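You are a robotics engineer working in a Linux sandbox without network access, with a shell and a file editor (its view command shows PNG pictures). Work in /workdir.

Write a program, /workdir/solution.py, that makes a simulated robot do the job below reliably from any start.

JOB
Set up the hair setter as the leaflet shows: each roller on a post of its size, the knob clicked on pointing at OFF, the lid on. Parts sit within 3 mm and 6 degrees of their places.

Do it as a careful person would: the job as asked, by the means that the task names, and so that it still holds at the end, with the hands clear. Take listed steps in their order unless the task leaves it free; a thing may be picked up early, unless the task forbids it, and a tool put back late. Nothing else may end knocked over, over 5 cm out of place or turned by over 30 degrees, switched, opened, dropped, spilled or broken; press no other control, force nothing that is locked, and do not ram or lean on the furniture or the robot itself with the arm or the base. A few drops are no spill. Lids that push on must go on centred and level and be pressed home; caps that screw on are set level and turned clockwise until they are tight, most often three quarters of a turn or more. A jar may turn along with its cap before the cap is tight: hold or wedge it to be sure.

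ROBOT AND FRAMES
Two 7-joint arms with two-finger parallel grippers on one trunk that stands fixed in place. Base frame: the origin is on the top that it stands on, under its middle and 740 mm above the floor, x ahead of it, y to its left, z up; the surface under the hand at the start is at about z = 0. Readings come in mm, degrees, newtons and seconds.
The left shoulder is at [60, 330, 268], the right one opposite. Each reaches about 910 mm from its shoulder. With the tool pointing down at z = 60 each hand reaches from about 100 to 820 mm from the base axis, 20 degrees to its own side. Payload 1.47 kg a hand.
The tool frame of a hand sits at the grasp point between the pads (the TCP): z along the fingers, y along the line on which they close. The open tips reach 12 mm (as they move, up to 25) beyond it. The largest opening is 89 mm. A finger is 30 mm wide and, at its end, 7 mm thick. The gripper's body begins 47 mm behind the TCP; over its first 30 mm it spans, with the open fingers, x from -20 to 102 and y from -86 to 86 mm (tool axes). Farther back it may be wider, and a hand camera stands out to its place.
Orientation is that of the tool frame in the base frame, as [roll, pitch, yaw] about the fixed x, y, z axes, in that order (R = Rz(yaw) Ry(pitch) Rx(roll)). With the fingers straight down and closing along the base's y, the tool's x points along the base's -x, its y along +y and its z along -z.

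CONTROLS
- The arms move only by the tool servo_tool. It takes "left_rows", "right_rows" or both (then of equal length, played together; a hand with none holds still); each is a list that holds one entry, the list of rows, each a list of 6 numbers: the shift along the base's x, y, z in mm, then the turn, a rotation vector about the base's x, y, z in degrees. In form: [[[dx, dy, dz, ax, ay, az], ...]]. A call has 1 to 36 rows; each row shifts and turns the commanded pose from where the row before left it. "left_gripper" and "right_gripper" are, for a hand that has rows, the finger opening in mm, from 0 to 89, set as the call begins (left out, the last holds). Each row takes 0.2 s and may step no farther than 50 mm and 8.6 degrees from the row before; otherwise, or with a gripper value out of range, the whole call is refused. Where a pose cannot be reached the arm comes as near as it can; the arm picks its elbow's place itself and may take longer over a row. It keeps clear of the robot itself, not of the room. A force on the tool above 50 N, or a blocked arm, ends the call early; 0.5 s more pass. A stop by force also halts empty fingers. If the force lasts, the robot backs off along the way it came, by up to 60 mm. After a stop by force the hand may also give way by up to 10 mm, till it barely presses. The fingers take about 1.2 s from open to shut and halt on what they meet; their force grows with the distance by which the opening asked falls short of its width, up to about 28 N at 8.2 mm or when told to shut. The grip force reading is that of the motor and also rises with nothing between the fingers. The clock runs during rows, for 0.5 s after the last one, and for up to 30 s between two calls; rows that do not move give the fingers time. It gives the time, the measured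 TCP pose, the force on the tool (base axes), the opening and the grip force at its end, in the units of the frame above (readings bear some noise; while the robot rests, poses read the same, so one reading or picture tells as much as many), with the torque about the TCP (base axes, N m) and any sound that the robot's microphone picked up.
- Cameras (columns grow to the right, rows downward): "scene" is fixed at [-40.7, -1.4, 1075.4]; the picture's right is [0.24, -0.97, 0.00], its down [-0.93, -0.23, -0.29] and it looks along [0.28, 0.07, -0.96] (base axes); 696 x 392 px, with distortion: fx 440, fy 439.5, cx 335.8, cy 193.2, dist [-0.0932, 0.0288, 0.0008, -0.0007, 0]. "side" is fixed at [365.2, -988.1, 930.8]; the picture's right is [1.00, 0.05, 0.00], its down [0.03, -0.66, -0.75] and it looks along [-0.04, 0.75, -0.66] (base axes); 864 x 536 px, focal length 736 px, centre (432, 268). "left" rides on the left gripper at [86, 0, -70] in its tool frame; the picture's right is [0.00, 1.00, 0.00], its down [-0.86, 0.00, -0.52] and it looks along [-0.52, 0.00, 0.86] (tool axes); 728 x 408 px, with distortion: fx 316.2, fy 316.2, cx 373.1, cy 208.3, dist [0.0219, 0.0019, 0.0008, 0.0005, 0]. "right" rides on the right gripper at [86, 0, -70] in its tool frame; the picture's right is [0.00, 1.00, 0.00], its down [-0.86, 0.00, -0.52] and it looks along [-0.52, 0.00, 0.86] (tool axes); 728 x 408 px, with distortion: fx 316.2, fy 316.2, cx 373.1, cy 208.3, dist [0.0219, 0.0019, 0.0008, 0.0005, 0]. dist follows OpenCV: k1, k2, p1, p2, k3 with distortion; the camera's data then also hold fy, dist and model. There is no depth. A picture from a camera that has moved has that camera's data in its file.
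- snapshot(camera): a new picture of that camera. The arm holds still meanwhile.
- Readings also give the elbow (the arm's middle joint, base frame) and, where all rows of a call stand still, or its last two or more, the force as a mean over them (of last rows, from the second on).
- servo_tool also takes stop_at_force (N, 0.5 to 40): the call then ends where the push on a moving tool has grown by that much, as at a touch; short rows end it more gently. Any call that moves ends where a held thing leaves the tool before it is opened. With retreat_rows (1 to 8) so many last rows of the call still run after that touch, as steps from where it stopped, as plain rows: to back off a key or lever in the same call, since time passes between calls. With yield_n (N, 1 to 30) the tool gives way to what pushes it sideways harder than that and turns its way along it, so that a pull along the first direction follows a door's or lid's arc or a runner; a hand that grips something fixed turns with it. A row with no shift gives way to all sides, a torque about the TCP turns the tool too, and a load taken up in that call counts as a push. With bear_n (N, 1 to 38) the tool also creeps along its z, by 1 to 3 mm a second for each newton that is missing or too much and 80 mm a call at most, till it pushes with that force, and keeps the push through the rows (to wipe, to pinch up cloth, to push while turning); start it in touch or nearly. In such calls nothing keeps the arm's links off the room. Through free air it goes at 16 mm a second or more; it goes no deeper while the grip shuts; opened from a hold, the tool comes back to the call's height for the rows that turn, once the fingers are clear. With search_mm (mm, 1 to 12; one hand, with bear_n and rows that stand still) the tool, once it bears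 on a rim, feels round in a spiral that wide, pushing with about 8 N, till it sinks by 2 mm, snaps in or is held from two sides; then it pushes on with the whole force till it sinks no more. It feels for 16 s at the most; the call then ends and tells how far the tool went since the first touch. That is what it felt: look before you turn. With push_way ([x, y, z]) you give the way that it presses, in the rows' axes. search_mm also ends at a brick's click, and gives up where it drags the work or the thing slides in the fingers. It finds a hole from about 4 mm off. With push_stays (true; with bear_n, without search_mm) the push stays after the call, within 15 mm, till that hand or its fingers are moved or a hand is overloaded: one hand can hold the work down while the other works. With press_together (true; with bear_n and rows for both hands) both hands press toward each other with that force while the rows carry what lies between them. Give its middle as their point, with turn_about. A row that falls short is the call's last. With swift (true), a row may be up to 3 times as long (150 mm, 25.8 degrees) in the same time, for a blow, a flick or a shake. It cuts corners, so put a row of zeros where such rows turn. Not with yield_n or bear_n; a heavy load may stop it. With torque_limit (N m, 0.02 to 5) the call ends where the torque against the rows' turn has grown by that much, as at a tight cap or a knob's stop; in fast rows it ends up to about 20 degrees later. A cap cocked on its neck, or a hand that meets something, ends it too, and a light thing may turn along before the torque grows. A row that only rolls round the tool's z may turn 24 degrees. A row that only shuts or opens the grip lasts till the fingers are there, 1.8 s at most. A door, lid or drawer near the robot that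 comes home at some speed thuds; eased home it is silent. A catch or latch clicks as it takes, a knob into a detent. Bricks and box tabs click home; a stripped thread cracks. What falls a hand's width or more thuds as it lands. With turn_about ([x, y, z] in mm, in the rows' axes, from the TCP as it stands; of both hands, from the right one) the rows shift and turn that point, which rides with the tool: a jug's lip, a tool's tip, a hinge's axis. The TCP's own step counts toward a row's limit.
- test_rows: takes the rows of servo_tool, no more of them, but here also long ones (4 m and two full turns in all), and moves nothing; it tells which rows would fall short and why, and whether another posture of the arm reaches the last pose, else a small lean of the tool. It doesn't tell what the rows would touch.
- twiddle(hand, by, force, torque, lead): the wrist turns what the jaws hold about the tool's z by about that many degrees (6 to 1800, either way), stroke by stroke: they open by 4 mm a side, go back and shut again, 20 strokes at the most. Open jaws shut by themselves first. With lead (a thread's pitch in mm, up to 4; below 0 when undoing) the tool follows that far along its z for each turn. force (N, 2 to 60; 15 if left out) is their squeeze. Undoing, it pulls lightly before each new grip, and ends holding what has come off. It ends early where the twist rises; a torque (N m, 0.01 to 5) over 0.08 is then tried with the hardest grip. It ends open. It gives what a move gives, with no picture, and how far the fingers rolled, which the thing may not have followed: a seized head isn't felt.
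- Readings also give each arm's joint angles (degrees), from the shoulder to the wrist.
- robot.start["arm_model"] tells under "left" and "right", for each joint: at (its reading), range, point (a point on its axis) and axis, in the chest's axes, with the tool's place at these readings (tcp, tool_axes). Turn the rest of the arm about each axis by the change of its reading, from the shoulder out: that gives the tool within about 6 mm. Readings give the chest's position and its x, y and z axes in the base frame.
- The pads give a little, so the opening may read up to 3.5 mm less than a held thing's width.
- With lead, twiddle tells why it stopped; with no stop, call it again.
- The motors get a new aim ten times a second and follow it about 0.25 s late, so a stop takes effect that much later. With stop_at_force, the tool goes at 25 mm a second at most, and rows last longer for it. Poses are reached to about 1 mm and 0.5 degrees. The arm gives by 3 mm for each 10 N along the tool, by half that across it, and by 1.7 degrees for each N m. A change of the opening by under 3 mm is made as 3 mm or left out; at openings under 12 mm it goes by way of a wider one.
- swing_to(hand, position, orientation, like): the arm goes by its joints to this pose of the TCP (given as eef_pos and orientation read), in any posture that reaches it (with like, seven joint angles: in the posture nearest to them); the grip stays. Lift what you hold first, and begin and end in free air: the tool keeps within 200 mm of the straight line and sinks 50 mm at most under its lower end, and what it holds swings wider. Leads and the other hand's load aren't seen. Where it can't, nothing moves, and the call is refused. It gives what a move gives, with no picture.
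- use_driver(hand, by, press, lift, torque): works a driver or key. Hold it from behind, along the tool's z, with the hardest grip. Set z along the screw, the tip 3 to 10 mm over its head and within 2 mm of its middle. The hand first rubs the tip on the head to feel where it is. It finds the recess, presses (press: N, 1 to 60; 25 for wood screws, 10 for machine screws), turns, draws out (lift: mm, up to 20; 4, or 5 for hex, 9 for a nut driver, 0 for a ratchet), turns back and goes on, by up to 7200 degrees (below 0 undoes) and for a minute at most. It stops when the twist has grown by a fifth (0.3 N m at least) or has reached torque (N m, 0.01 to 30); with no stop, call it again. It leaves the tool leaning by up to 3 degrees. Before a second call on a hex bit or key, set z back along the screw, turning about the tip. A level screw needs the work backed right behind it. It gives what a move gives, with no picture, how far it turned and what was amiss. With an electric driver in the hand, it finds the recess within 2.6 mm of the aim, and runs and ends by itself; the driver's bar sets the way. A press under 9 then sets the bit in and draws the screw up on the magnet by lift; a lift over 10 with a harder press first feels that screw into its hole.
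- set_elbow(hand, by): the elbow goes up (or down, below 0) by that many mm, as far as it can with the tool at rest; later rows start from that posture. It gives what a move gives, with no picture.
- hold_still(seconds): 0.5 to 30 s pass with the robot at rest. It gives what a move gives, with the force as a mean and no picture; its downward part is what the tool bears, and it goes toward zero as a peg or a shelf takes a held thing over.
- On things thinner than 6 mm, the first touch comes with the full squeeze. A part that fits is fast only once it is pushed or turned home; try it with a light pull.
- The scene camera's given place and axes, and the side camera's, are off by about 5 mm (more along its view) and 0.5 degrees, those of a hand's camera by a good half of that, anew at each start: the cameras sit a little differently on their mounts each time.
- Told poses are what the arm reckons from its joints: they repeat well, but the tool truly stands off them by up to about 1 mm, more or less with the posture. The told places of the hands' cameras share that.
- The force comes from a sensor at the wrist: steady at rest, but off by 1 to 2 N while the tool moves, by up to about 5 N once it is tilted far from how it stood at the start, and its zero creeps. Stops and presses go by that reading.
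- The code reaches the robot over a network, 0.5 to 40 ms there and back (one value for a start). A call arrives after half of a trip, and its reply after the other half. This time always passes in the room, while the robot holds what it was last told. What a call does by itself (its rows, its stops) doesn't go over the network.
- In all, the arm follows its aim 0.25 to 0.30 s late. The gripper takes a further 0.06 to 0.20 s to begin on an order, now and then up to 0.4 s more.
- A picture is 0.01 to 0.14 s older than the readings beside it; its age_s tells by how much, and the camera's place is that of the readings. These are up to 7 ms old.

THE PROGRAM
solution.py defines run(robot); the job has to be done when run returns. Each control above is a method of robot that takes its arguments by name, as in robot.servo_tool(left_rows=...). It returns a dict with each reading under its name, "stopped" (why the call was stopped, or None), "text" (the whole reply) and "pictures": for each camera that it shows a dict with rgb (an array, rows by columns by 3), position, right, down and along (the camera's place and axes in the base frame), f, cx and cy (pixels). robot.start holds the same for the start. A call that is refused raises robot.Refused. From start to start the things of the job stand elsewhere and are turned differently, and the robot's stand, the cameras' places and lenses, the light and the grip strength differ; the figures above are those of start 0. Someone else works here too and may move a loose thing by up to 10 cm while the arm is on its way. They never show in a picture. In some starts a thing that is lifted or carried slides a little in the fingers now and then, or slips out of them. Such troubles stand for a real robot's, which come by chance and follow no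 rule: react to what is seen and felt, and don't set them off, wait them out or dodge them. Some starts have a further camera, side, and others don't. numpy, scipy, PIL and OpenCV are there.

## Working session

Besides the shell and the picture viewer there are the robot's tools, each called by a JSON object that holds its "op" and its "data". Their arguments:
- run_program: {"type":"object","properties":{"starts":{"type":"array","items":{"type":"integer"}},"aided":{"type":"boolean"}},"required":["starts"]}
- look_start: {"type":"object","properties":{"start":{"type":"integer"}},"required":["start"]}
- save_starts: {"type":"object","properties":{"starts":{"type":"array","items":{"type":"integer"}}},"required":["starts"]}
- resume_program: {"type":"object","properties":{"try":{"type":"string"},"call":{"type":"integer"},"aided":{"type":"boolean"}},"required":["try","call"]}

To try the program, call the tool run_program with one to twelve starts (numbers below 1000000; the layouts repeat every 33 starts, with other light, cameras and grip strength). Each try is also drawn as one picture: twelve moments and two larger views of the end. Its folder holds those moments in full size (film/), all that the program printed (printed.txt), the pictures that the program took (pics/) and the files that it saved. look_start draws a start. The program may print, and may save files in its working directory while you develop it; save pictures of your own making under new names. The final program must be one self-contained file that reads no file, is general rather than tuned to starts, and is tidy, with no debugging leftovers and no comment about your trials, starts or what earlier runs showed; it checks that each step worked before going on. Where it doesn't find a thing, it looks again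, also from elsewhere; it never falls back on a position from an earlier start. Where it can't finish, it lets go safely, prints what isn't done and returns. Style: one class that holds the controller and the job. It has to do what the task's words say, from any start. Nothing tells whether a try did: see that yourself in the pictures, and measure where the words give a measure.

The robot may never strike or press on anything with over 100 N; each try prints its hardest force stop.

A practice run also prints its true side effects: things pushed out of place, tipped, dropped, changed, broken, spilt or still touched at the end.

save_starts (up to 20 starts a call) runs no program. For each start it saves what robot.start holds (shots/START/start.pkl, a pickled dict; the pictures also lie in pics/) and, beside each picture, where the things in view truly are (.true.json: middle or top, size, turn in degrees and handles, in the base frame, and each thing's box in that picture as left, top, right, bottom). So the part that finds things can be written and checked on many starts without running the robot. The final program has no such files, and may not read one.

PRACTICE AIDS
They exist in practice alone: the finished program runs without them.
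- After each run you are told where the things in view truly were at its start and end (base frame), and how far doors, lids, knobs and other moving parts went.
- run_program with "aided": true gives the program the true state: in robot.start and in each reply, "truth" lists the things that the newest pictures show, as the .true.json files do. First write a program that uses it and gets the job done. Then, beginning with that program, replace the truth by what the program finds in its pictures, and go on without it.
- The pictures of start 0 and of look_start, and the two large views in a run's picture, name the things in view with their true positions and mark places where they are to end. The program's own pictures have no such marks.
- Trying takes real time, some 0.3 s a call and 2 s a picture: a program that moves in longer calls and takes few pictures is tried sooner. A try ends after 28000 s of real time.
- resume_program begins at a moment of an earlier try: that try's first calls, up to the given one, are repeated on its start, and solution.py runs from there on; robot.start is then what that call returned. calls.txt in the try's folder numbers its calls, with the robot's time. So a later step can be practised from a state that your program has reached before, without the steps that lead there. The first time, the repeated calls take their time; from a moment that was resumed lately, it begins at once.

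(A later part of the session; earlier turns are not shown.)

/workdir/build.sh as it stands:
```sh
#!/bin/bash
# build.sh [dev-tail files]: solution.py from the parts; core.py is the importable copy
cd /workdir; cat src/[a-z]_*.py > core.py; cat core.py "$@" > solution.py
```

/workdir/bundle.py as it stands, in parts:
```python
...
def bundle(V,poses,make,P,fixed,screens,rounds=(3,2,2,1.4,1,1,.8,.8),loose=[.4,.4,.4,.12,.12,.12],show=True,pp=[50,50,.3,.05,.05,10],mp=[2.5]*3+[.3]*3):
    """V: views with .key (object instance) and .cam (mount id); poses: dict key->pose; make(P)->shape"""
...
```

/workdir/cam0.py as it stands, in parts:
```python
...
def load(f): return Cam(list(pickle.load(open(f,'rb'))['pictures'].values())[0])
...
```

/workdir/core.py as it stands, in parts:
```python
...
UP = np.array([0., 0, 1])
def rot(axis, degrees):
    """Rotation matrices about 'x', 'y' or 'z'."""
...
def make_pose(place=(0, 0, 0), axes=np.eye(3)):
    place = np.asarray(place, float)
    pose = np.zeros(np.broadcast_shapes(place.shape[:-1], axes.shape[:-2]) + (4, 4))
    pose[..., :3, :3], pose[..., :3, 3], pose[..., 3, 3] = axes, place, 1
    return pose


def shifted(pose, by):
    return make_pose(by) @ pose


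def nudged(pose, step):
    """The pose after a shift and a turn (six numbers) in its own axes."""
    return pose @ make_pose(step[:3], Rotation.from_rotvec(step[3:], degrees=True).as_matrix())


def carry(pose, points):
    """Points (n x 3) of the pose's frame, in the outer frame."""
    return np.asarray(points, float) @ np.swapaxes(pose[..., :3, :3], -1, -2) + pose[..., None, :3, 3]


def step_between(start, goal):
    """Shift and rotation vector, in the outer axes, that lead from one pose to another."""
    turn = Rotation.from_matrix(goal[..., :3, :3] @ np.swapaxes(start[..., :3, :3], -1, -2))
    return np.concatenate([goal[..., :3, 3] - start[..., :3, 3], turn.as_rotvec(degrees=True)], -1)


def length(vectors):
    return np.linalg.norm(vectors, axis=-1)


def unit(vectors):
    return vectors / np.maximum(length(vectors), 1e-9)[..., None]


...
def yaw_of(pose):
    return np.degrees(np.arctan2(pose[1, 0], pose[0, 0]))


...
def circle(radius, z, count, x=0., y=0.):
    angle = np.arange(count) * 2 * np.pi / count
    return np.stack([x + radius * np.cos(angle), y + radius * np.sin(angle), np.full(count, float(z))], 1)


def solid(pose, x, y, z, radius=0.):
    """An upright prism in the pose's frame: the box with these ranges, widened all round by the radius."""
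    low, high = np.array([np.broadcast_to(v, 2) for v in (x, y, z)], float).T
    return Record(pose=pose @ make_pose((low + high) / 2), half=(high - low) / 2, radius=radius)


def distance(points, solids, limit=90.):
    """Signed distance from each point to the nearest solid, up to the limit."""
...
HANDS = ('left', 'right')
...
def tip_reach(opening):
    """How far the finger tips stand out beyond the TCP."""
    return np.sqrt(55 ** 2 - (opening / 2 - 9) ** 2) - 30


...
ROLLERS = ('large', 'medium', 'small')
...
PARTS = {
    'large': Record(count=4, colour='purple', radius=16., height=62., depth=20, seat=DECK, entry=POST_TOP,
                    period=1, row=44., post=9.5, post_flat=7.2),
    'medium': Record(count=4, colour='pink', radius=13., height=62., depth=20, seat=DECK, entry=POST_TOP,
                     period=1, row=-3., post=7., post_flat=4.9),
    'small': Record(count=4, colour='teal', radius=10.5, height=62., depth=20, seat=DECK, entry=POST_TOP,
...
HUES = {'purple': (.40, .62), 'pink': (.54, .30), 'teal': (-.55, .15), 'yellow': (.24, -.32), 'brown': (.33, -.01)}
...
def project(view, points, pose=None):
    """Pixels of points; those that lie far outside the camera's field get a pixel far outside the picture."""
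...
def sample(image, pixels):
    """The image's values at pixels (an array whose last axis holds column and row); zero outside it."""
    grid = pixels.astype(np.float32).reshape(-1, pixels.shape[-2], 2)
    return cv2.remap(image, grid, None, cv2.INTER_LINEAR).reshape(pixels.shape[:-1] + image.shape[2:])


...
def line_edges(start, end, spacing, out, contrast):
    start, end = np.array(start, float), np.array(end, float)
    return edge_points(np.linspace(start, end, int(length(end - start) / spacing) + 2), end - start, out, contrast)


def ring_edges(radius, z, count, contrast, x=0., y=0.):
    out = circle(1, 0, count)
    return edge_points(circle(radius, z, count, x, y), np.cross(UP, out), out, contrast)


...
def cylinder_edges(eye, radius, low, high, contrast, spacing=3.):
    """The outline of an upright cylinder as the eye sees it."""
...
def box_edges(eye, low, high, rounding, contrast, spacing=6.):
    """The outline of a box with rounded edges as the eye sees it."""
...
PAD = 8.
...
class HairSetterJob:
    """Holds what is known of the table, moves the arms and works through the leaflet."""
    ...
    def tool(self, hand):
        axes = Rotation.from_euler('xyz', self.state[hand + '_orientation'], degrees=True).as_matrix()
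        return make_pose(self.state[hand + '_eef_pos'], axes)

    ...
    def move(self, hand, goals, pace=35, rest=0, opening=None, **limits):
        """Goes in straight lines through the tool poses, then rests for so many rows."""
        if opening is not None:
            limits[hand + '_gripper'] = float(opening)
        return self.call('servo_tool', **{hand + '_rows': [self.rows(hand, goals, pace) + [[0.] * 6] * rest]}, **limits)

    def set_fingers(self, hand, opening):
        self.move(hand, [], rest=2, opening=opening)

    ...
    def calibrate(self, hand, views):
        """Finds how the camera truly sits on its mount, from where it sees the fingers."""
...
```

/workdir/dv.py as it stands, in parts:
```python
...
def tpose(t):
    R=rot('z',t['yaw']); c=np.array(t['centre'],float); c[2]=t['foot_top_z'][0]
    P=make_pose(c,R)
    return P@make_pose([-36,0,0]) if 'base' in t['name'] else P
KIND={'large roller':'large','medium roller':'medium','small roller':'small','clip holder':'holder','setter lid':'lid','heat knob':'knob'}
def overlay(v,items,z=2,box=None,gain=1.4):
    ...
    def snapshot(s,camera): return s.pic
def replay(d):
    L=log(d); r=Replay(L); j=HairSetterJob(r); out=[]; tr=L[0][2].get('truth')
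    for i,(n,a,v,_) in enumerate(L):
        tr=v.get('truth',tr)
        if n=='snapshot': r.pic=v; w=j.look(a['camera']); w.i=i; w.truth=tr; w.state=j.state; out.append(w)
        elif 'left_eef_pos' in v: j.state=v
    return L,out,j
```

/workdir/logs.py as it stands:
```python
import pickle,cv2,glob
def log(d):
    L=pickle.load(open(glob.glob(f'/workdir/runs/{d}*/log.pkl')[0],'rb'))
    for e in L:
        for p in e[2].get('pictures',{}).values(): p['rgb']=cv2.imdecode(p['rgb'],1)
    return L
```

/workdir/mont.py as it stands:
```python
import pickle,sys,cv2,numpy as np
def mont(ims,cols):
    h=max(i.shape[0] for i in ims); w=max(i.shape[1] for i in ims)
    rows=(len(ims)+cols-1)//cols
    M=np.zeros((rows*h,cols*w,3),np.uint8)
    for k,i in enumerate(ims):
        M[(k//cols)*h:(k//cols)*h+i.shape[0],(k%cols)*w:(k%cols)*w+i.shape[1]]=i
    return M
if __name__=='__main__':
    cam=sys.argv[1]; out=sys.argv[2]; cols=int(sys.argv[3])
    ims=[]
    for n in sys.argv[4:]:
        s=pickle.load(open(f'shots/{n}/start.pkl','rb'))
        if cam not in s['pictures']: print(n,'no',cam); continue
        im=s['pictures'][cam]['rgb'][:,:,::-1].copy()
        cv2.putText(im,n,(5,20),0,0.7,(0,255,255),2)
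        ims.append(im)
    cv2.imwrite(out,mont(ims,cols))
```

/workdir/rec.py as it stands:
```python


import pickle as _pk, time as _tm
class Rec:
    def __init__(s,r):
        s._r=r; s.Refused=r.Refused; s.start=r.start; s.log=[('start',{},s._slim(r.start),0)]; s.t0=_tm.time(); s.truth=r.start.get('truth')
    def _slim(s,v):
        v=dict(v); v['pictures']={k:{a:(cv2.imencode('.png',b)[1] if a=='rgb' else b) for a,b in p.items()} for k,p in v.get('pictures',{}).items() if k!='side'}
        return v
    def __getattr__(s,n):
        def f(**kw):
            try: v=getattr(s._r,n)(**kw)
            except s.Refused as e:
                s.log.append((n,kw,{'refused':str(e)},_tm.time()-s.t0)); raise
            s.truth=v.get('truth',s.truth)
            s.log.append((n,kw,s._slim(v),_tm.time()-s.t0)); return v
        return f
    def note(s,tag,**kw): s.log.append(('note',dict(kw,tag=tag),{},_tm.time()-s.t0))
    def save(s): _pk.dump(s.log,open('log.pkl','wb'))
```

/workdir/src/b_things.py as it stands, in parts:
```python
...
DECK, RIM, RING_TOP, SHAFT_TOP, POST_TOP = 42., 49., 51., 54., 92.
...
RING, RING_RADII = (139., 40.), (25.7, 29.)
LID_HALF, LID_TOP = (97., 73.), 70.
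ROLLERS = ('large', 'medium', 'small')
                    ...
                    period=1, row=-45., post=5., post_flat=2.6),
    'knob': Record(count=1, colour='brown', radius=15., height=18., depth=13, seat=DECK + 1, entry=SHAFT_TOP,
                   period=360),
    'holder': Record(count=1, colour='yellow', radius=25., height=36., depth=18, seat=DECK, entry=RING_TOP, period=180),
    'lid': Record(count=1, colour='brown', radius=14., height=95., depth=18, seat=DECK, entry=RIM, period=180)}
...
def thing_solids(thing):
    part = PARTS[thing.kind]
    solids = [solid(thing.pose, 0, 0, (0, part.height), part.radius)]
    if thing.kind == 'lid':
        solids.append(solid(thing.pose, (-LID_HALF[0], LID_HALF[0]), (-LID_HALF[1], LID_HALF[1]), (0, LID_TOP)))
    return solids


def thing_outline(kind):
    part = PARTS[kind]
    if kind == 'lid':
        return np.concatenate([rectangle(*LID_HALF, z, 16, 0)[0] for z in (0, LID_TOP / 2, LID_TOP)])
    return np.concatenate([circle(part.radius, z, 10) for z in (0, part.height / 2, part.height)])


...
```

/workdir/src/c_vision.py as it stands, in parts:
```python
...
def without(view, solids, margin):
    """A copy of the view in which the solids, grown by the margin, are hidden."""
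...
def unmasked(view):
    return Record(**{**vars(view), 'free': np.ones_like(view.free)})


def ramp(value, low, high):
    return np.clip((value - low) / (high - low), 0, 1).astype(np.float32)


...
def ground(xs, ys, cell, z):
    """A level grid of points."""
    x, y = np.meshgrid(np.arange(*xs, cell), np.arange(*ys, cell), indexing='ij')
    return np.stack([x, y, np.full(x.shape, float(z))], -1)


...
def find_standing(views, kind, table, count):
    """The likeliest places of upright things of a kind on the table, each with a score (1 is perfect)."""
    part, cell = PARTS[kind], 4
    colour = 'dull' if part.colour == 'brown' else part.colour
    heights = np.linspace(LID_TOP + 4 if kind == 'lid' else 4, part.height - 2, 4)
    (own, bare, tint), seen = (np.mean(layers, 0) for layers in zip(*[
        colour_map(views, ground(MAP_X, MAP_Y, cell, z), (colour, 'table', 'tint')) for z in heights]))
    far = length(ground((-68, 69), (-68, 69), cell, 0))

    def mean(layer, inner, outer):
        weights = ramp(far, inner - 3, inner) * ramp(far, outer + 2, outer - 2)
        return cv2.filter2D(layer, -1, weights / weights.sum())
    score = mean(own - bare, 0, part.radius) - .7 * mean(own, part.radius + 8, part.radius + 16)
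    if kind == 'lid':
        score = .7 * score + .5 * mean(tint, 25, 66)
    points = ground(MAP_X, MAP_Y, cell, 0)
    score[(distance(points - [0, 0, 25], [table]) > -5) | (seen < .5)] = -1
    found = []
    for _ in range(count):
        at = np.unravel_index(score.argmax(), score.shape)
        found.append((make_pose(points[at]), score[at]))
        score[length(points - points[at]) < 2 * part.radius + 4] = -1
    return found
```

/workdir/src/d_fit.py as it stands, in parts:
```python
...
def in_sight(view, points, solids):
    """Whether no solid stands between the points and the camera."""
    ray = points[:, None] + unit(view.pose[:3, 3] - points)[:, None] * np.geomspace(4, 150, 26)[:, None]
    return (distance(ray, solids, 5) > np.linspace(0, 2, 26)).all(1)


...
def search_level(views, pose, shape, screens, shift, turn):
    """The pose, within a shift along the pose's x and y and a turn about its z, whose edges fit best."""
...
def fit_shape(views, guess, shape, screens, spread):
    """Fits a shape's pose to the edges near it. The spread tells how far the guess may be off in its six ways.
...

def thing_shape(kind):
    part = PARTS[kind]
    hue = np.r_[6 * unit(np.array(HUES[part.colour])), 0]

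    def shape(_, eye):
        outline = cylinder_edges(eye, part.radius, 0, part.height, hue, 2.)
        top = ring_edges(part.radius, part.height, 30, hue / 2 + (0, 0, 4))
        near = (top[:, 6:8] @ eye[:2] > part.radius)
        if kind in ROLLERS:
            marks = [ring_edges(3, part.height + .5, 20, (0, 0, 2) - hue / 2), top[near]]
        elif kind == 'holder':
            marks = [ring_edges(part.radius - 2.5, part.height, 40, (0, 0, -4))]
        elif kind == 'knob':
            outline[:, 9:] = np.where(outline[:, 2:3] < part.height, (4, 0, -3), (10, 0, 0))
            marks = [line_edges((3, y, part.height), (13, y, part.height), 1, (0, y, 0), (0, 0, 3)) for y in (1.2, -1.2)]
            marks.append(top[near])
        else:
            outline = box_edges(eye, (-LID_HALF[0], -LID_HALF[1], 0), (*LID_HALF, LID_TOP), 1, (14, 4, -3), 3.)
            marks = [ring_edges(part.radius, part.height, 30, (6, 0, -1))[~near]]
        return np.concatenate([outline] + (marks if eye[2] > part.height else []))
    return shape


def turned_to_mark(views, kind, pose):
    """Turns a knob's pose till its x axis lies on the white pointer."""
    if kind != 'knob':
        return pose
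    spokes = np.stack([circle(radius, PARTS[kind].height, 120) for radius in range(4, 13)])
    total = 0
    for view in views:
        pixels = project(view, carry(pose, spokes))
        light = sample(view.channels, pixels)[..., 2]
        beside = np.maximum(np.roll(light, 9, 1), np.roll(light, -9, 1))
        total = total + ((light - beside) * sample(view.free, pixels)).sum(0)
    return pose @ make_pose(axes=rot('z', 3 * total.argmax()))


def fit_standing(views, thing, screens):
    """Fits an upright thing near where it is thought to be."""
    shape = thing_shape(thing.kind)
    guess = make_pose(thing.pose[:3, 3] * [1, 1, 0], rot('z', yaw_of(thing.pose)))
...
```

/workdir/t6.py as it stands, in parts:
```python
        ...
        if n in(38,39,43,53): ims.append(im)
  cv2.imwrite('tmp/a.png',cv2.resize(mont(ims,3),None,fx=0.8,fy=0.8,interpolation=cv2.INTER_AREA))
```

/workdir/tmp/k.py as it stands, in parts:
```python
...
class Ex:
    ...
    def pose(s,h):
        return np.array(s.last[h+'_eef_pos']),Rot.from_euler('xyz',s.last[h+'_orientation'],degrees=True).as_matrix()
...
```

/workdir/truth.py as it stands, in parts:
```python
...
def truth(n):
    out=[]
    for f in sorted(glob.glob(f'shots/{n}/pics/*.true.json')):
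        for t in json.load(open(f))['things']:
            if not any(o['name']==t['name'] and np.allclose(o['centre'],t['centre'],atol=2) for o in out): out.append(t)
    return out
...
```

{"op": "resume_program", "data": {"try": "009_start41", "call": 232, "aided": true}}

```text
start 41: the program ran to its end; ended at 329 s after 17 calls; force stops 0; side effects: setter knob is still touched; picture: runs/010_start41/film.png
truly, at the start (base frame, mm): hair setter base middle [301.0, -109.0, 46.0], turned 5.0 degrees; large roller middle [430.0, 101.0, 31.0], turned -2.0 degrees; large roller middle [346.0, 275.0, 31.0], turned 75.0 degrees; large roller middle [223.0, 97.0, 31.0], turned -74.0 degrees; large roller middle [209.0, 371.0, 31.0], turned 165.0 degrees; medium roller middle [62.0, 175.0, 31.0], turned -68.0 degrees; medium roller middle [282.0, 38.0, 31.0], turned -82.0 degrees; medium roller middle [203.0, 143.0, 31.0], turned 7.0 degrees; medium roller middle [212.0, 265.0, 31.0], turned -58.0 degrees; small roller middle [191.0, 37.0, 31.0], turned 10.0 degrees; small roller middle [544.0, 168.0, 31.0], turned 125.0 degrees; small roller middle [263.0, 163.0, 31.0], turned 139.0 degrees; small roller middle [367.0, 46.0, 31.0], turned -102.0 degrees; clip holder middle [182.0, -472.0, 21.0], turned -178.0 degrees; setter lid middle [384.0, -440.0, 48.0], turned 90.0 degrees; heat knob middle [261.0, -246.0, 9.0], turned 70.0 degrees
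truly, at the end (base frame, mm): hair setter base middle [299.0, -107.0, 46.0], turned 5.0 degrees; large roller middle [237.0, -69.0, 73.0], turned -11.0 degrees; large roller middle [191.0, -73.0, 73.0], turned 6.0 degrees; large roller middle [282.0, -64.0, 73.0], turned -129.0 degrees; large roller middle [328.0, -60.0, 73.0], turned 169.0 degrees; medium roller middle [62.0, 175.0, 31.0], turned -68.0 degrees; medium roller middle [195.0, -120.0, 73.0], turned -78.0 degrees; medium roller middle [203.0, 143.0, 31.0], turned 7.0 degrees; medium roller middle [332.0, -107.0, 73.0], turned -54.0 degrees; small roller middle [336.0, -148.0, 73.0], turned 48.0 degrees; small roller middle [245.0, -158.0, 73.0], turned 25.0 degrees; small roller middle [263.0, 163.0, 31.0], turned 139.0 degrees; small roller middle [291.0, -154.0, 73.0], turned -143.0 degrees; clip holder middle [182.0, -472.0, 21.0], turned -178.0 degrees; setter lid middle [384.0, -440.0, 48.0], turned 90.0 degrees; heat knob middle [406.0, -138.0, 53.0], turned 3.0 degrees
0 298.1 [406.8, -138.4, 80.8] F [-0.5, -0.4, -0.4] None [407.0, -138.0, 60.0] [51.0, 69.0] 3.0 ['stopped in row 2 (left hand): the force on the tool changed by as much as was asked; the c']
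6 300.3 [406.8, -138.5, 73.4] F [-3.7, 5.3, 6.2] [-2.49, 3.74, 3.44] [407.0, -138.0, 53.0] [44.0, 62.0] 3.0 []
10 302.4 [406.8, -138.5, 73.3] F [-5.2, 7.4, 10.0] [-4.83, 7.14, 9.46] [407.0, -138.0, 53.0] [44.0, 62.0] 3.0 []
15 304.6 [406.7, -138.5, 73.3] F [-6.9, 9.2, 15.9] [-6.41, 8.56, 14.44] [407.0, -138.0, 53.0] [44.0, 62.0] 4.0 []
20 306.7 [406.8, -138.6, 73.2] F [-8.4, 10.7, 19.8] [-8.23, 10.76, 19.42] [407.0, -138.0, 53.0] [44.0, 62.0] 4.0 []
28 308.9 [407.1, -138.6, 70.2] F [-10.4, 16.2, 28.8] [-9.97, 14.81, 26.44] [407.0, -138.0, 52.0] [43.0, 61.0] 3.0 ['heard: snap']
36 311.1 [408.5, -138.8, 67.2] F [-11.2, 17.7, 36.2] [-10.79, 17.13, 33.88] [407.0, -138.0, 52.0] [43.0, 61.0] 3.0 []
pull4 311.9 [408.5, -138.5, 67.3] F [1.2, 2.1, 0.7] None [407.0, -138.0, 52.0] [43.0, 61.0] 3.0 ['stopped in row 2 (left hand): the force on the tool changed by as much as was asked; the c']
up1 313.3 [408.4, -138.5, 67.3] F [3.6, 0.1, -1.7] [3.35, 0.27, -1.8] [407.0, -138.0, 52.0] [43.0, 61.0] 3.0 []
up1.5 314.6 [408.4, -138.5, 67.3] F [3.9, -0.6, -3.6] [3.97, -0.73, -3.56] [407.0, -138.0, 52.0] [43.0, 61.0] 3.0 []
up1.5 316.0 [408.4, -138.5, 67.3] F [5.1, -2.7, -7.1] [5.32, -2.65, -7.23] [407.0, -138.0, 52.0] [43.0, 61.0] 3.0 []
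up1.5 317.3 [408.5, -138.0, 67.5] F [5.6, -2.8, -8.7] [5.57, -2.74, -8.54] [407.0, -137.0, 52.0] [43.0, 61.0] 3.0 []
up1.5 318.7 [408.0, -137.1, 68.7] F [4.9, -2.4, -9.5] [5.02, -2.43, -9.5] [406.0, -136.0, 53.0] [44.0, 62.0] 3.0 []
up1.5 320.1 [407.7, -137.2, 69.4] F [4.0, -1.8, -9.9] [4.08, -1.68, -9.86] [406.0, -136.0, 54.0] [44.0, 63.0] 3.0 []
up1.5 321.4 [407.3, -137.1, 70.8] F [3.9, -1.8, -10.1] [3.82, -1.78, -9.96] [406.0, -136.0, 55.0] [46.0, 64.0] 3.0 []
up1.5 322.8 [406.9, -137.1, 72.0] F [3.8, -2.0, -10.3] [3.86, -1.87, -10.68] [405.0, -136.0, 56.0] [47.0, 66.0] 3.0 []
up1.5 324.1 [407.0, -139.3, 80.3] F [-0.4, -0.4, -0.3] [-0.41, -0.37, -0.32] [405.0, -139.0, 65.0] [55.0, 74.0] 3.0 ['heard: pop']
down 328.9 [407.3, -138.5, 68.6] F [-4.6, 10.3, 16.5] None [406.0, -138.0, 53.0] [43.0, 62.0] 3.0 []
```

```bash
cd /workdir && cat > ex2_tail.py <<'E'
def run(robot):
    robot=Rec(robot); j=HairSetterJob(robot); h='left'
    def rep(tag):
        L=j.state; tt=[x for x in robot.truth if 'knob' in x['name']][0]
        print(tag,L['t'],L[h+'_eef_pos'],L[h+'_orientation'],'F',L[h+'_wrist_force'],L[h+'_torque'][2],tt['centre'],tt['yaw'],[l[:70] for l in L['text'].split('\n') if not l.startswith(('left','right','chest','t:','head'))])
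    T=j.tool(h); j.move(h,[shifted(T,UP*-12)],stop_at_force=10,yield_n=2); rep('yield down'); T=j.tool(h)
    j.move(h,[T@make_pose([0,0,-1],rot('z',-14))],rest=1); rep('turn')
    j.set_fingers(h,36); rep('open'); j.move(h,[shifted(T,UP*22)]); j.set_fingers(h,0); rep('shut')
    j.move(h,[shifted(T,UP*5)],stop_at_force=4); rep('touch')
    j.move(h,[],rest=12,bear_n=20,yield_n=3,push_way=[0,0,-1]); rep('y20')
    j.move(h,[],rest=12,bear_n=38,yield_n=3,push_way=[0,0,-1]); rep('y38')
    j.move(h,[],rest=12,bear_n=38,push_way=[0,0,-1]); rep('38')
    j.move(h,[shifted(T,UP*22)]); j.set_fingers(h,40); j.move(h,[T]); j.set_fingers(h,20); rep('grip')
    j.move(h,[T@make_pose([0,0,0],rot('z',6))],torque_limit=.15); rep('turn')
E
./build.sh rec.py ex2_tail.py
```

```text
(no output)
```

{"op": "resume_program", "data": {"try": "009_start41", "call": 232, "aided": true}}

```text
start 41: the program ran to its end; ended at 321 s after 14 calls; force stops 0; side effects: setter base is still touched; setter knob is still touched; picture: runs/011_start41/film.png
truly, at the start (base frame, mm): hair setter base middle [301.0, -109.0, 46.0], turned 5.0 degrees; large roller middle [430.0, 101.0, 31.0], turned -2.0 degrees; large roller middle [346.0, 275.0, 31.0], turned 75.0 degrees; large roller middle [223.0, 97.0, 31.0], turned -74.0 degrees; large roller middle [209.0, 371.0, 31.0], turned 165.0 degrees; medium roller middle [62.0, 175.0, 31.0], turned -68.0 degrees; medium roller middle [282.0, 38.0, 31.0], turned -82.0 degrees; medium roller middle [203.0, 143.0, 31.0], turned 7.0 degrees; medium roller middle [212.0, 265.0, 31.0], turned -58.0 degrees; small roller middle [191.0, 37.0, 31.0], turned 10.0 degrees; small roller middle [544.0, 168.0, 31.0],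 turned 125.0 degrees; small roller middle [263.0, 163.0, 31.0], turned 139.0 degrees; small roller middle [367.0, 46.0, 31.0], turned -102.0 degrees; clip holder middle [182.0, -472.0, 21.0], turned -178.0 degrees; setter lid middle [384.0, -440.0, 48.0], turned 90.0 degrees; heat knob middle [261.0, -246.0, 9.0], turned 70.0 degrees
truly, at the end (base frame, mm): hair setter base middle [300.0, -108.0, 46.0], turned 5.0 degrees; large roller middle [238.0, -69.0, 73.0], turned -11.0 degrees; large roller middle [192.0, -74.0, 73.0], turned 6.0 degrees; large roller middle [283.0, -65.0, 73.0], turned -129.0 degrees; large roller middle [330.0, -60.0, 73.0], turned 169.0 degrees; medium roller middle [62.0, 175.0, 31.0], turned -68.0 degrees; medium roller middle [196.0, -120.0, 73.0], turned -78.0 degrees; medium roller middle [203.0, 143.0, 31.0], turned 7.0 degrees; medium roller middle [333.0, -107.0, 73.0], turned -53.0 degrees; small roller middle [338.0, -149.0, 73.0], turned 47.0 degrees; small roller middle [246.0, -158.0, 73.0], turned 25.0 degrees; small roller middle [263.0, 163.0, 31.0], turned 139.0 degrees; small roller middle [292.0, -153.0, 73.0], turned -143.0 degrees; clip holder middle [182.0, -472.0, 21.0], turned -178.0 degrees; setter lid middle [384.0, -440.0, 48.0], turned 90.0 degrees; heat knob middle [407.0, -138.0, 52.0], turned 17.0 degrees
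yield down 299.4 [406.7, -138.5, 73.4] [-179.9, 0.0, 168.8] F [-1.1, 0.5, 0.2] 0.0 [407.0, -138.0, 53.0] 3.0 ['stopped in row 1 (left hand): the force on the tool changed by as much']
turn 300.6 [406.6, -138.6, 74.4] [-179.9, -0.1, -177.4] F [-0.6, -0.2, -0.7] 0.0 [407.0, -138.0, 54.0] 17.0 []
open 301.9 [406.6, -138.6, 74.3] [-179.9, -0.1, -177.4] F [-0.6, -0.5, -0.3] 0.0 [407.0, -138.0, 53.0] 16.0 []
shut 304.6 [406.9, -138.7, 95.4] [-179.9, 0.0, 169.0] F [-0.6, -0.2, -0.3] 0.01 [407.0, -138.0, 53.0] 16.0 []
touch 305.9 [407.0, -139.0, 86.4] [-179.9, 0.0, 169.0] F [-0.2, -0.6, 0.4] 0.01 [407.0, -138.0, 53.0] 17.0 ['stopped in row 1 (left hand): the force on the tool changed by as much']
y20 308.9 [407.0, -138.8, 86.0] [-179.4, 0.3, 168.9] F [-2.6, 1.6, 20.6] 0.01 [407.0, -138.0, 53.0] 17.0 []
y38 311.9 [406.7, -138.5, 85.0] [-179.3, 0.1, 169.0] F [-2.4, 2.5, 39.1] -0.02 [407.0, -138.0, 52.0] 17.0 ['heard: snap']
38 314.8 [406.7, -138.5, 85.0] [-179.3, 0.1, 169.0] F [-1.7, 1.5, 37.0] -0.01 [407.0, -138.0, 52.0] 17.0 []
grip 320.5 [402.0, -137.2, 67.5] [-180.0, -0.5, 168.1] F [0.6, -6.3, 13.5] -0.11 [407.0, -138.0, 52.0] 17.0 []
turn 321.3 [402.2, -137.2, 67.5] [179.8, -0.4, 167.2] F [0.4, -0.6, 0.8] -0.29 [407.0, -138.0, 52.0] 17.0 ['stopped in row 1 (left hand): the torque grew by the amount asked; the']
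```

```bash
cd /workdir && python - <<'E'
s=open('dv.py').read()
s=s.replace("def replay(d):","def replay(d,keep=None):").replace("if n=='snapshot': r.pic","if n=='snapshot' and keep is not None and i not in keep and len(out)>=4: continue\n        if n=='snapshot': r.pic")
open('dv.py','w').write(s)
E
cat > tmp/v.py <<'E'
import sys; sys.path.insert(0,'.')
from bundle import *; from truth import *
M=pickle.load(open('tmp/mounts.pkl','rb'))
L,W,j=replay('009_start41',[17,19,38,40,108,110,152,154,219,221,244,246,268,270,61,63,129,131,174,176]); W={v.i:v for v in W}
for v in W.values(): v.pose=v.pose@M[(41,v.camera)]; v.cam=0
def near(v,kind): return min([tpose(x) for x in v.truth if KIND.get(x['name'])==kind],key=lambda T:length((T-v.tool)[:2,3]))
def mk(kind):
  def make(p):
    p=Record(**p); hue=np.r_[6*unit(np.array(HUES[PARTS[kind].colour])),0]
    def shape(v,eye):
        o=cylinder_edges(eye,p.r,p.z0,p.h,hue,2.); side=o[:,5]!=0; o[side,:2]*=p.rs/p.r; o[o[:,2]==p.z0,:2]*=p.rb/p.r
        top=ring_edges(p.r,p.h2,30,hue/2+(0,0,4)); nr=top[:,6:8]@eye[:2]>p.r
        if kind in ROLLERS: m=[ring_edges(p.d,p.dz,20,(0,0,2)-hue/2),top[nr]]
        elif kind=='holder': m=[ring_edges(p.d,p.dz,40,(0,0,-4))]
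        elif kind=='knob':
            o[:,9:]=np.where(o[:,2:3]<p.h,(4,0,-3),(10,0,0)); m=[line_edges((3,y,p.dz),(13,y,p.dz),1,(0,y,0),(0,0,3)) for y in(p.d,-p.d)]+[top[nr]]
        else:
            o=box_edges(eye,(-p.x,-p.y,p.z0),(p.x,p.y,p.top),p.rnd,(14,4,-3),3.); ft=ring_edges(p.rb,p.top,30,(6,0,-2))
            m=[ring_edges(p.r,p.h,30,(6,0,-1))[~nr],ft[ft[:,6:8]@unit(eye[:2])>.3]]
        return np.concatenate([o]+m)
    return shape
  return make
ims=[]
for kind,ids in dict(large=[17,38,61],medium=[108,129],small=[152,174],knob=[219],holder=[244],lid=[268]).items():
    V=[];poses={}; r=PARTS[kind].radius+.01; h={'holder':42}.get(kind,PARTS[kind].height)+.01
    for i in ids:
        poses[i]=near(W[i+2],kind)@make_pose(axes=rot('z',90*(kind=='knob')))
        for k in(i,i+2): W[k].key=i; V.append(W[k])
    P=dict(r=r,rs=r,rb=r,z0=.01,h=h,h2=h,d={'holder':22.5,'knob':1.2}.get(kind,3),dz=h+.3)
    if kind=='lid':
        P=dict(P,x=97.01,y=73.01,top=70.01,rnd=1.01)
        for n in (0,41,46,48):
            _,X,_=replay(f'008_start{n}'); poses[n]=tpose([t for t in truth(n%33) if 'lid' in t['name']][0])
            for v in X[5:]:
                v.pose=v.pose@M[(n,v.camera)]; v.key=n; v.cam=0; v.colours=v.layers=None
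                if sample(v.free,project(v,carry(poses[n],[[0,0,90]])))[0]>.5: V.append(v)
    print(kind,len(V)); bundle(V,poses,mk(kind),P,[],lambda v,p:[],rounds=(6,4,3,2,1.4,1,.8,.8),pp=[50,50,.05,.05,.05,10],mp=[1e-3]*6,loose=[.2]*3+[.04]*3)
    k=ids[0]; print('  ',step_between(near(W[k+2],kind),poses[k]))
    ims+=[overlay(W[k+2],[(poses[k],mk(kind)(P),[])],2,(290,330))] if kind!='lid' else [overlay(W[k],[(poses[k],mk(kind)(P),[])],2)]
cv2.imwrite('tmp/a.png',np.vstack([np.hstack(ims[:5]),ims[5][:,:1450]]))
E
python tmp/v.py | grep -v '^0 \['
```

```text
large 6
r=15.72(0.06) rs=15.18(0.05) rb=15.83(0.08) z0=1.37(0.64) h=61.50(0.39) h2=61.59(0.41) d=3.01(0.03) dz=61.83(0.39)
share [0.7  0.78 0.92] own rms [0.08 0.1  0.1  0.02 0.02 0.01]
   [ 0.05 -0.17  0.02 -0.04 -0.04 -5.99]
medium 4
r=12.80(0.06) rs=12.31(0.05) rb=13.12(0.10) z0=1.27(0.85) h=61.20(0.50) h2=61.89(0.53) d=2.88(0.03) dz=61.62(0.50)
share [0.81 0.84 0.86] own rms [0.06 0.09 0.07 0.01 0.01 0.  ]
   [-0.36 -0.34 -0.01  0.   -0.01 -6.39]
small 4
r=10.16(0.07) rs=9.65(0.05) rb=10.41(0.12) z0=1.54(0.94) h=62.04(0.56) h2=62.58(0.60) d=2.95(0.04) dz=62.34(0.56)
share [0.72 0.87 0.92] own rms [0.05 0.07 0.11 0.01 0.01 0.  ]
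   [ 0.51  0.5   0.01  0.02 -0.   -3.94]
knob 2
r=14.13(0.11) rs=14.57(0.10) rb=14.53(0.14) z0=0.06(0.95) h=17.92(0.76) h2=16.71(0.86) d=1.62(0.05) dz=18.60(0.76)
share [0.85 0.85 0.85] own rms [0.05 0.04 0.02 0.01 0.01 0.  ]
   [-1.05 -0.61 -0.    0.    0.   90.38]
holder 2
r=24.91(0.10) rs=24.87(0.09) rb=24.90(0.11) z0=1.12(0.60) h=41.76(0.41) h2=42.01(3.00) d=21.99(0.08) dz=41.79(0.41)
share [0.99 0.99 1.  ] own rms [0.2  0.01 0.   0.   0.02 0.01]
   [ 0.69 -0.25  0.   -0.01  0.01  3.79]
lid 13
r=12.45(0.10) rs=14.01(3.00) rb=14.21(0.10) z0=-1.77(0.41) h=94.66(0.30) h2=95.01(3.00) d=3.00(3.00) dz=95.31(3.00) x=96.93(0.14) y=72.86(0.11) top=72.40(0.33) rnd=2.88(0.37)
share [0.72 0.96 0.99] own rms [0.1  0.13 0.16 0.03 0.03 0.01]
   [ 0.96  0.    0.04 -0.03  0.02  0.03]
```

View /workdir/tmp/a.png

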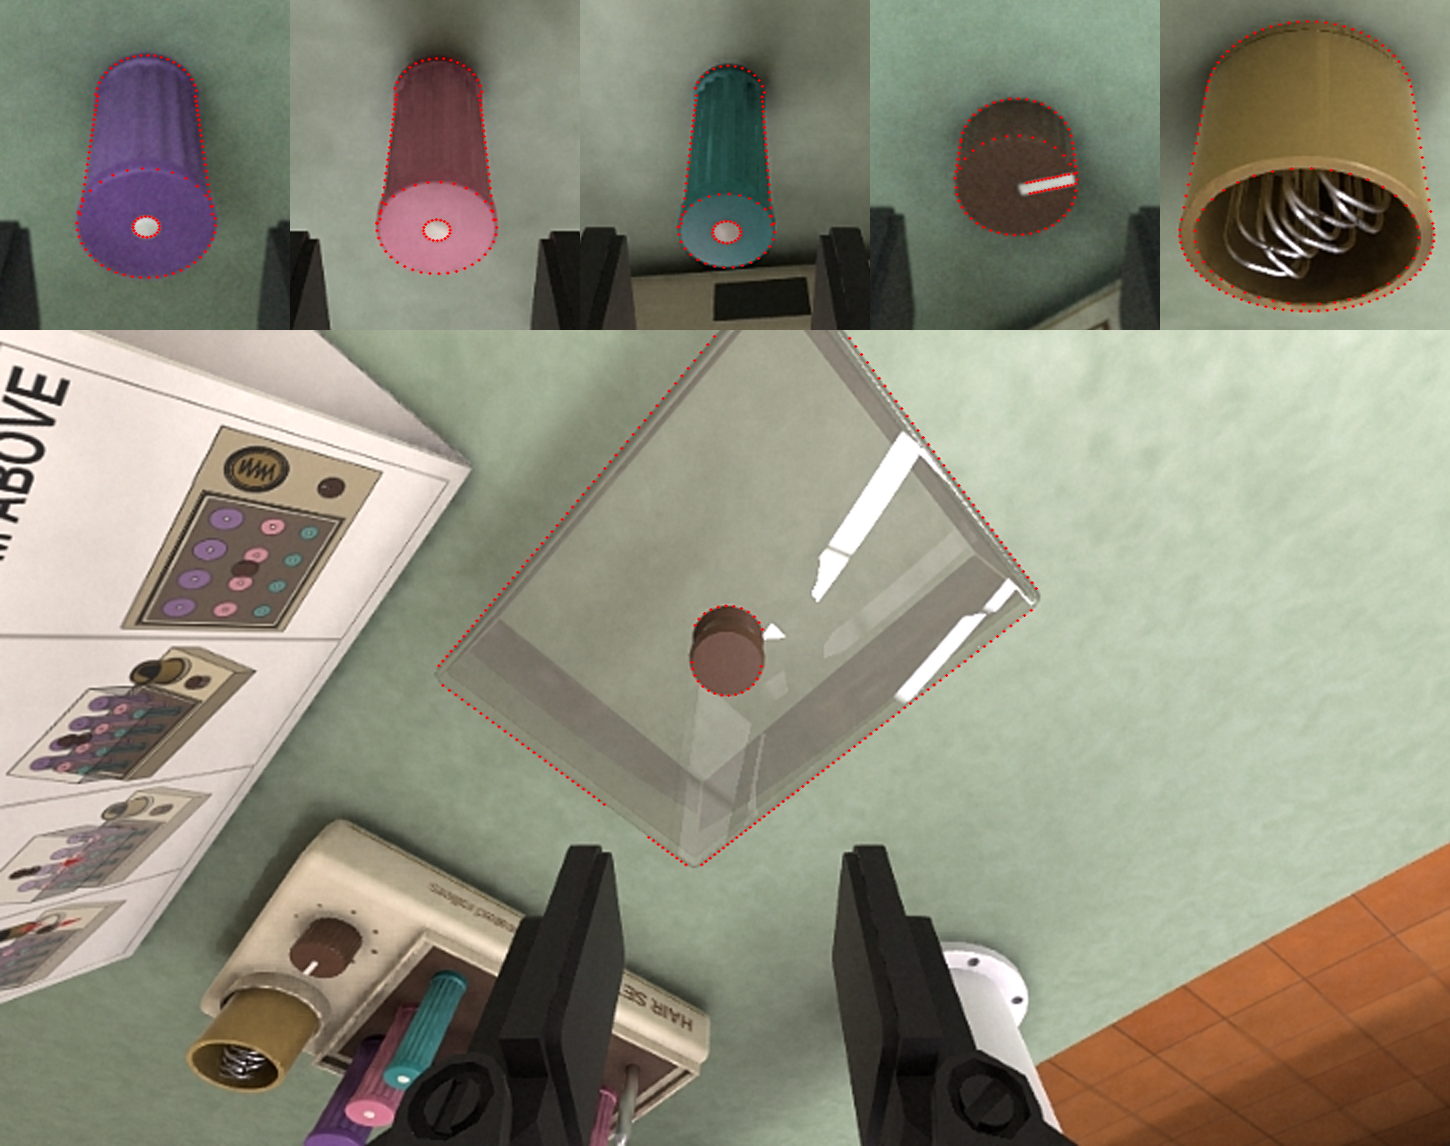

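```bash
cd /workdir && python - <<'E'
s=open('src/b_things.py').read()
s=s.replace("(97., 73.), 70.","(97., 73.), 71.7").replace("height=36., depth=18","height=42., depth=20").replace("seat=DECK + 1,","seat=DECK + 2,")
s=s.replace('''def thing_outline(kind):''','''def finger_solids(tool, opening):
    tip, half = tip_reach(opening) - 1, opening / 2
    return [solid(tool, (-x, x), (s * (half + .5), s * (half + y))[::s], (tip - 55, tip - z))
            for s in (1, -1) for x, y, z in ((16, 7.5, 0), (9, 14.5, 10))]


def thing_outline(kind):''')
open('src/b_things.py','w').write(s)

s=open('src/d_fit.py').read()
a=s.index("def thing_shape")
s=s[:a]+'''def thing_shape(kind):
    part = PARTS[kind]
    hue = np.r_[6 * unit(np.array(HUES[part.colour])), 0]
    radius, top = part.radius - {'knob': .6, 'holder': .1, 'lid': 1.5}.get(kind, .25), part.height - .2

    def shape(_, eye):
        outline = cylinder_edges(eye, radius, 0 if kind == 'knob' else 1, top, hue, 2.)
        brim = ring_edges(radius, top, 30, hue / 2 + (0, 0, 4))
        near = brim[:, 6:8] @ eye[:2] > radius
        if kind in ROLLERS:
            outline[outline[:, 5] != 0, :2] *= 1 - .5 / radius
            marks = [ring_edges(3, top + .3, 20, (0, 0, 2) - hue / 2), brim[near]]
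        elif kind == 'holder':
            marks = [ring_edges(22, top, 40, (0, 0, -4))]
        elif kind == 'knob':
            outline[:, 9:] = np.where(outline[:, 2:3] < top, (4, 0, -3), (10, 0, -1))
            marks = [line_edges((2, y, top + .7), (13, y, top + .7), 1, (0, y, 0), (0, 0, 3)) for y in (1.6, -1.6)]
        else:
            outline = box_edges(eye, (-LID_HALF[0], -LID_HALF[1], -.5), (*LID_HALF, LID_TOP), 1.5, (14, 4, -3), 4.)
            foot = ring_edges(14.2, LID_TOP + .7, 40, (6, 0, -2))
            marks = [ring_edges(radius, top, 30, (6, 0, -1))[~near], foot[foot[:, 6:8] @ unit(eye[:2]) > .3]]
        return np.concatenate([outline] + (marks if eye[2] > part.height else []))
    return shape


def turned_to_mark(views, kind, pose):
    """Turns a knob's pose till its x axis lies on the pointer, and a holder's till its clips stand in a row along y."""
    if kind not in ('knob', 'holder'):
        return pose
    radii, z = (range(4, 13), PARTS[kind].height) if kind == 'knob' else (range(5, 17), CLIP_TOP)
    spokes = np.stack([circle(radius, z, 120) for radius in radii])
    total = 0
    for view in views:
        pixels = project(view, carry(pose, spokes))
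        _, blue, light = np.moveaxis(sample(view.channels, pixels), -1, 0)
        beside = np.maximum(np.roll(light, 9, 1), np.roll(light, -9, 1))
        mark = light - beside if kind == 'knob' else light * ramp(blue, 0, .06)
        total = total + (mark * sample(view.free, pixels)).sum(0)
    row = np.degrees(np.angle(-total @ np.exp(np.arange(120) * 1j * np.pi / 30))) / 2
    return pose @ make_pose(axes=rot('z', 3 * total.argmax() if kind == 'knob' else row))


def levelled(pose):
    return make_pose(pose[:3, 3], rot('z', yaw_of(pose)))


def fit_standing(views, kind, guess, screens, spread=(2, 2, .5, .05, .05, 4)):
    """Fits an upright thing near where it is thought to be."""
    shape = thing_shape(kind)
    guess = turned_to_mark(views, kind, search_level(views, guess, shape, screens, 7, 3 * (kind == 'lid')))
    return fit_shape(views, guess, shape, screens, spread)


def fit_held(view, kind, held):
    """Fits a thing in the fingers, also where it has slid in them."""
    shape, screens, views = thing_shape(kind), finger_solids(view.tool, view.opening), [unmasked(view)]
    best = fit_shape(views, view.tool @ held, shape, screens, (.7, .7, .4, .4, .4, 3))
    if best.share < .72 and kind != 'lid':
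        pad = view.tool @ make_pose([0, 0, tip_reach(view.opening) - PAD])
        for x, z, turn in product((0, -4, 4), (0, -4, 4, 8, 12), (0, -8, 8)):
            guess = nudged(pad, [x, 0, z, 0, turn, 0]) @ np.linalg.inv(pad) @ view.tool @ held
            fit = fit_shape(views, turned_to_mark(views, kind, guess), shape, screens, (3, 3, 3, 3, 3, 4))
            if fit.share > best.share + .03:
                best = fit
    return best


def colour_share(views, kind, pose, screens):
    """How much of a thing's top shows its colour; None where it isn't in view."""
    part = PARTS[kind]
    points = carry(pose, circle(part.radius - (1.5 if kind == 'holder' else 5), part.height, 16))
    shown = seen = 0
    for view in views:
        pixels = project(view, points)
        free = sample(view.free, pixels) * in_sight(view, points, screens)
        shown += sample(view.colours[part.colour], pixels) @ free
        seen += free.sum()
    return shown / seen if seen > 7 else None


def find_things(views, table, screens, counts):
    """Finds up to so many upright things of each kind on the table."""
    things, rest = [], [without(view, screens, 3) for view in views]
    for kind in ROLLERS + ('holder', 'lid', 'knob'):
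        found = [Record(kind=kind, pose=pose, score=score)
                 for pose, score in find_standing(views if kind in ROLLERS else rest, kind, table, counts[kind])
                 if score > (.2 if kind == 'holder' else .4)]
        for thing in found if kind == 'lid' else []:
            fits = [fit_shape(views, nudged(thing.pose, [0, 0, 0, 0, 0, yaw]), thing_shape(kind), screens,
                              (4, 4, .5, .05, .05, 4)) for yaw in range(0, 180, 6)]
            thing.pose = levelled(max(fits, key=lambda fit: fit.count).pose)
        rest = [without(view, [body for thing in found for body in thing_solids(thing)], 4) for view in rest]
        things += found
    for thing in things:
        others = [body for other in things if other is not thing for body in thing_solids(other)]
        thing.fit = fit_standing(views, thing.kind, thing.pose, screens + others)
        thing.pose = thing.fit.pose
    return things


def strangers_near(view, point, table, known):
    """Whether something that is neither the table nor one of the known solids shows near the point."""
    points = ground((point[0] - 110, point[0] + 110), (point[1] - 110, point[1] + 110), 2, 0)
    pixels = project(view, points)
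    strange = ((length(sample(view.layers, pixels)[..., :2]) > .22) & (sample(without(view, known, 10).free, pixels) > .99)
               & (distance(points - [0, 0, 25], [table]) < -20))
    return cv2.erode(strange.astype(np.uint8), np.ones((5, 5))).sum() > 12


'''
open('src/d_fit.py','w').write(s)
s=open('src/b_things.py').read()
s=s.replace("LID_HALF, LID_TOP = (97., 73.), 71.7","LID_HALF, LID_TOP, CLIP_TOP = (97., 73.), 71.7, 37.")
open('src/b_things.py','w').write(s)
s=open('src/c_vision.py').read()
s=s.replace("""    part, cell = PARTS[kind], 4
""","""    if not count:
        return []
    part, cell = PARTS[kind], 4
""")
open('src/c_vision.py','w').write(s)
E
./build.sh; cat > tmp/v.py <<'E'
import sys; sys.path.insert(0,'.')
from dv import *; from truth import *
ids=[17,38,108,152,174,219,244,268]
L,W,j=replay('009_start41',[i+k for i in ids for k in(0,2,5,7,10,12)]); 
for k,h in enumerate(HANDS): j.calibrate(h,W[2*k:2*k+2])
for v in W[4:]: v.pose=v.pose@j.mounts[v.camera]
W={v.i:v for v in W}
def near(v,kind): return min([tpose(x) for x in v.truth if KIND.get(x['name'])==kind],key=lambda T:length((T-v.tool)[:2,3]))@make_pose(axes=rot('z',90*(kind=='knob')))
np.set_printoptions(precision=1)
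for i,kind in zip(ids,'large large medium small small knob holder lid'.split()):
    T=near(W[i+2],kind); print(kind,end=' ')
    for k in(0,2):
        f=fit_standing([W[i+k]],kind,nudged(T,[3,-2,0,0,0,1]),[]); print(step_between(T,f.pose)[[0,1,2,5]],'%.2f'%f.share,f.count,end=' | ')
    held=np.linalg.inv(W[i+5].tool)@f.pose; print()
    for k in(5,7,10,12):
        if i+k in W:
            v=W[i+k]; f=fit_held(v,kind,held); g=fit_shape([unmasked(v)],v.tool@held,thing_shape(kind),finger_solids(v.tool,v.opening),(3,3,3,3,3,4))
            print('    ',step_between(held,np.linalg.inv(v.tool)@f.pose),'%.2f'%f.share,f.count,step_between(held,np.linalg.inv(v.tool)@g.pose),'%.2f'%g.share)
M=pickle.load(open('tmp/mounts.pkl','rb'))
for n in (0,41,46,48):
    _,X,_=replay(f'008_start{n}'); T=tpose([t for t in truth(n%33) if 'holder' in t['name']][0])
    X=[v for v in X[5:] if sample(v.free,project(v,carry(T,circle(25,40,8)))).min()>.5]
    for v in X: v.pose=v.pose@M[(n,v.camera)]
    if n==41: X+=[W[244],W[246],unmasked(W[249])]
    for z in(34,37,40): core.CLIP_TOP=z; print(n,z,[round(step_between(T,turned_to_mark([v],'holder',T))[5]) for v in X],end=' ')
    print()
E
python tmp/v.py
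```

```text
large [ 0.4 -0.3 -0.   1.1] 0.98 122 | [ 0.6  0.1 -0.3  0.9] 0.95 118 | 
     [-0.2 -0.5  0.3  0.1 -0.1  0. ] 0.84 104 [-0.5 -0.5  0.6  0.2 -0.1  0.1] 0.81
     [ 0.6 -0.3  0.1  0.1  0.2  0. ] 0.82 102 [ 0.5 -0.3  0.6  0.2  0.8  0.1] 0.83
     [ 0.3 -0.2 -0.2  0.1  0.4 -0. ] 0.81 100 [ 0.4 -0.2 -0.   0.1  0.8 -0. ] 0.82
     [ 0.4 -0.6 -0.3 -0.   0.4  0. ] 0.77 96 [ 0.5 -0.6 -0.1  0.   0.8  0. ] 0.77
large [-0.9 -0.2 -0.3  1. ] 0.99 123 | [-1.4  0.1 -0.6  1.1] 0.87 88 | 
     [ 0.9  0.6 -0.6  0.1  0.8 -0.1] 0.73 91 [ 0.4  0.6 -0.2  0.1  0.6 -0.1] 0.71
     [ 1.   0.7 -1.   0.1  0.8  0.1] 0.74 92 [ 1.1  0.7 -1.2  0.1  0.8  0. ] 0.71
     [ 1.1  0.7 -0.7  0.1  0.4 -0. ] 0.79 99 [ 1.6  0.8 -1.1  0.   0.6  0. ] 0.78
     [ 0.2  0.6 -0.4 -0.   0.2 -0. ] 0.76 95 [ 1.2  0.6 -1.   0.   0.5 -0. ] 0.80
medium [-0.9 -0.4 -0.1  1. ] 0.95 110 | [-0.5 -0.9 -0.6  1. ] 0.94 109 | 
     [-0.2  0.4  0.3  0.2  0.1  0. ] 0.79 92 [ 1.3  0.3  0.   0.3  1.1 -0.1] 0.76
     [ 1.  -0.2 -0.2  0.2  0.7 -0. ] 0.79 92 [ 1.4 -0.2 -0.2  0.2  1.3 -0. ] 0.80
     [ 0.9 -0.1 -0.2  0.1  0.9 -0. ] 0.81 94 [ 1.3 -0.2 -0.1  0.1  1.4 -0. ] 0.83
     [ 0.7  0.  -0.  -0.   0.6 -0. ] 0.78 91 [ 1.5 -0.1 -0.2  0.1  1.3  0. ] 0.84
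small [ 0.2 -0.6 -0.1  1. ] 1.00 108 | [ 0.4 -0.1 -0.   1. ] 0.94 101 | 
     [ 0.5 -0.3  0.3 -0.1  0.4 -0. ] 0.77 83 [ 0.3 -0.3  1.2 -0.   1.4 -0. ] 0.81
     [ 0.7 -0.2  0.2 -0.   0.5 -0. ] 0.74 80 [ 0.5 -0.2  1.1 -0.   1.6 -0. ] 0.80
     [ 0.7 -0.2  0.2 -0.1  0.6 -0. ] 0.80 86 [ 0.5 -0.2  1.1 -0.1  1.6  0. ] 0.81
     [ 0.4 -0.2  0.1 -0.1  0.7  0. ] 0.80 86 [ 0.2 -0.3  0.9 -0.1  1.5  0. ] 0.81
small [-0.6 -0.8 -0.1  1. ] 0.99 107 | [-0.9 -0.4 -0.4  1. ] 0.86 93 | 
     [ 0.2  0.6  0.   0.5  0.4 -0. ] 0.73 79 [0.1 0.5 0.7 0.6 1.2 0. ] 0.75
     [ 0.4  0.9 -0.   0.4  0.6 -0. ] 0.74 80 [0.2 0.8 1.  0.6 1.7 0. ] 0.80
knob [-0.7 -0.5 -0.  -1.3] 0.96 82 | [-0.9 -0.5 -0.2 -1. ] 0.99 84 | 
     [-0.2 -0.1  0.  -0.   0.  -0.6] 0.85 72 [-0.2 -0.1  0.1 -0.5  0.1 -1.1] 0.84
     [-0.2 -0.2 -0.   0.1  0.1 -0.2] 0.76 65 [-0.2 -0.3  0.1  0.8  0.5 -0.2] 0.76
     [-0.3 -0.3 -0.   0.   0.  -1.3] 0.75 64 [-0.9 -0.3  1.2  0.7  2.1 -0.8] 0.87
     [-0.2 -0.2 -0.1  0.1  0.1 -0.6] 0.75 64 [-0.3 -0.3  0.4  0.9  1.5 -0.7] 0.75
holder [ 0.   0.5 -0.1  4. ] 1.00 146 | [ 0.5  0.3 -0.1 13.4] 1.00 146 | 
     [-0.3  0.4  0.2  0.1 -0.2 -0. ] 0.84 123 [-0.4  0.4  0.3  0.1 -0.2 -0. ] 0.85
     [-0.3  0.2  0.3  0.1 -0.2 -0. ] 0.86 126 [-0.4  0.2  0.4  0.1 -0.2 -0. ] 0.86
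     [-0.4  0.1  0.3  0.1 -0.1 -0. ] 0.86 126 [-0.4  0.1  0.3  0.1 -0.2 -0. ] 0.88
     [-0.4  0.6  0.3  0.1 -0.2 -0. ] 0.86 126 [-0.5  0.6  0.4  0.1 -0.3 -0. ] 0.86
lid [0.6 0.9 0.  0.1] 0.99 180 | [ 0.3  0.9 -0.   0.1] 0.99 157 | 
     [ 0.  -2.   0.1  0.  -0.2  0. ] 0.97 143 [-0.  -2.   0.1  0.1 -0.3  0. ] 0.97
     [ 0.1 -1.6  0.3  0.  -0.2 -0. ] 0.88 129 [ 0.1 -1.7  0.3  0.  -0.2 -0. ] 0.88
     [ 0.1 -1.8  0.1 -0.  -0.2 -0. ] 0.74 109 [ 0.  -1.9  0.   0.  -0.3  0. ] 0.74
     [-0.2 -1.9  0.2  0.  -0.3  0.1] 0.78 114 [-0.3 -2.   0.2  0.1 -0.4  0.1] 0.77
0 34 [-9, -23, 3, 3, 0, 13, -12] 0 37 [-7, 8, 2, 5, 6, 8, -8] 0 40 [-3, 14, 9, 9, 13, 10, -1] 
41 34 [-45, -31, -36, -47, 3, 12, 60] 41 37 [-29, -11, -14, -5, 4, 12, 31] 41 40 [-6, -3, -1, 2, 4, 7, 5] 
46 34 [-15, 1, -9, -16, -3] 46 37 [-7, 0, -11, -11, -4] 46 40 [-1, 1, -4, -2, -4] 
48 34 [-2, 1, -9, 0, -5] 48 37 [0, 1, -5, 0, -2] 48 40 [5, -1, -6, 4, 0] 
```

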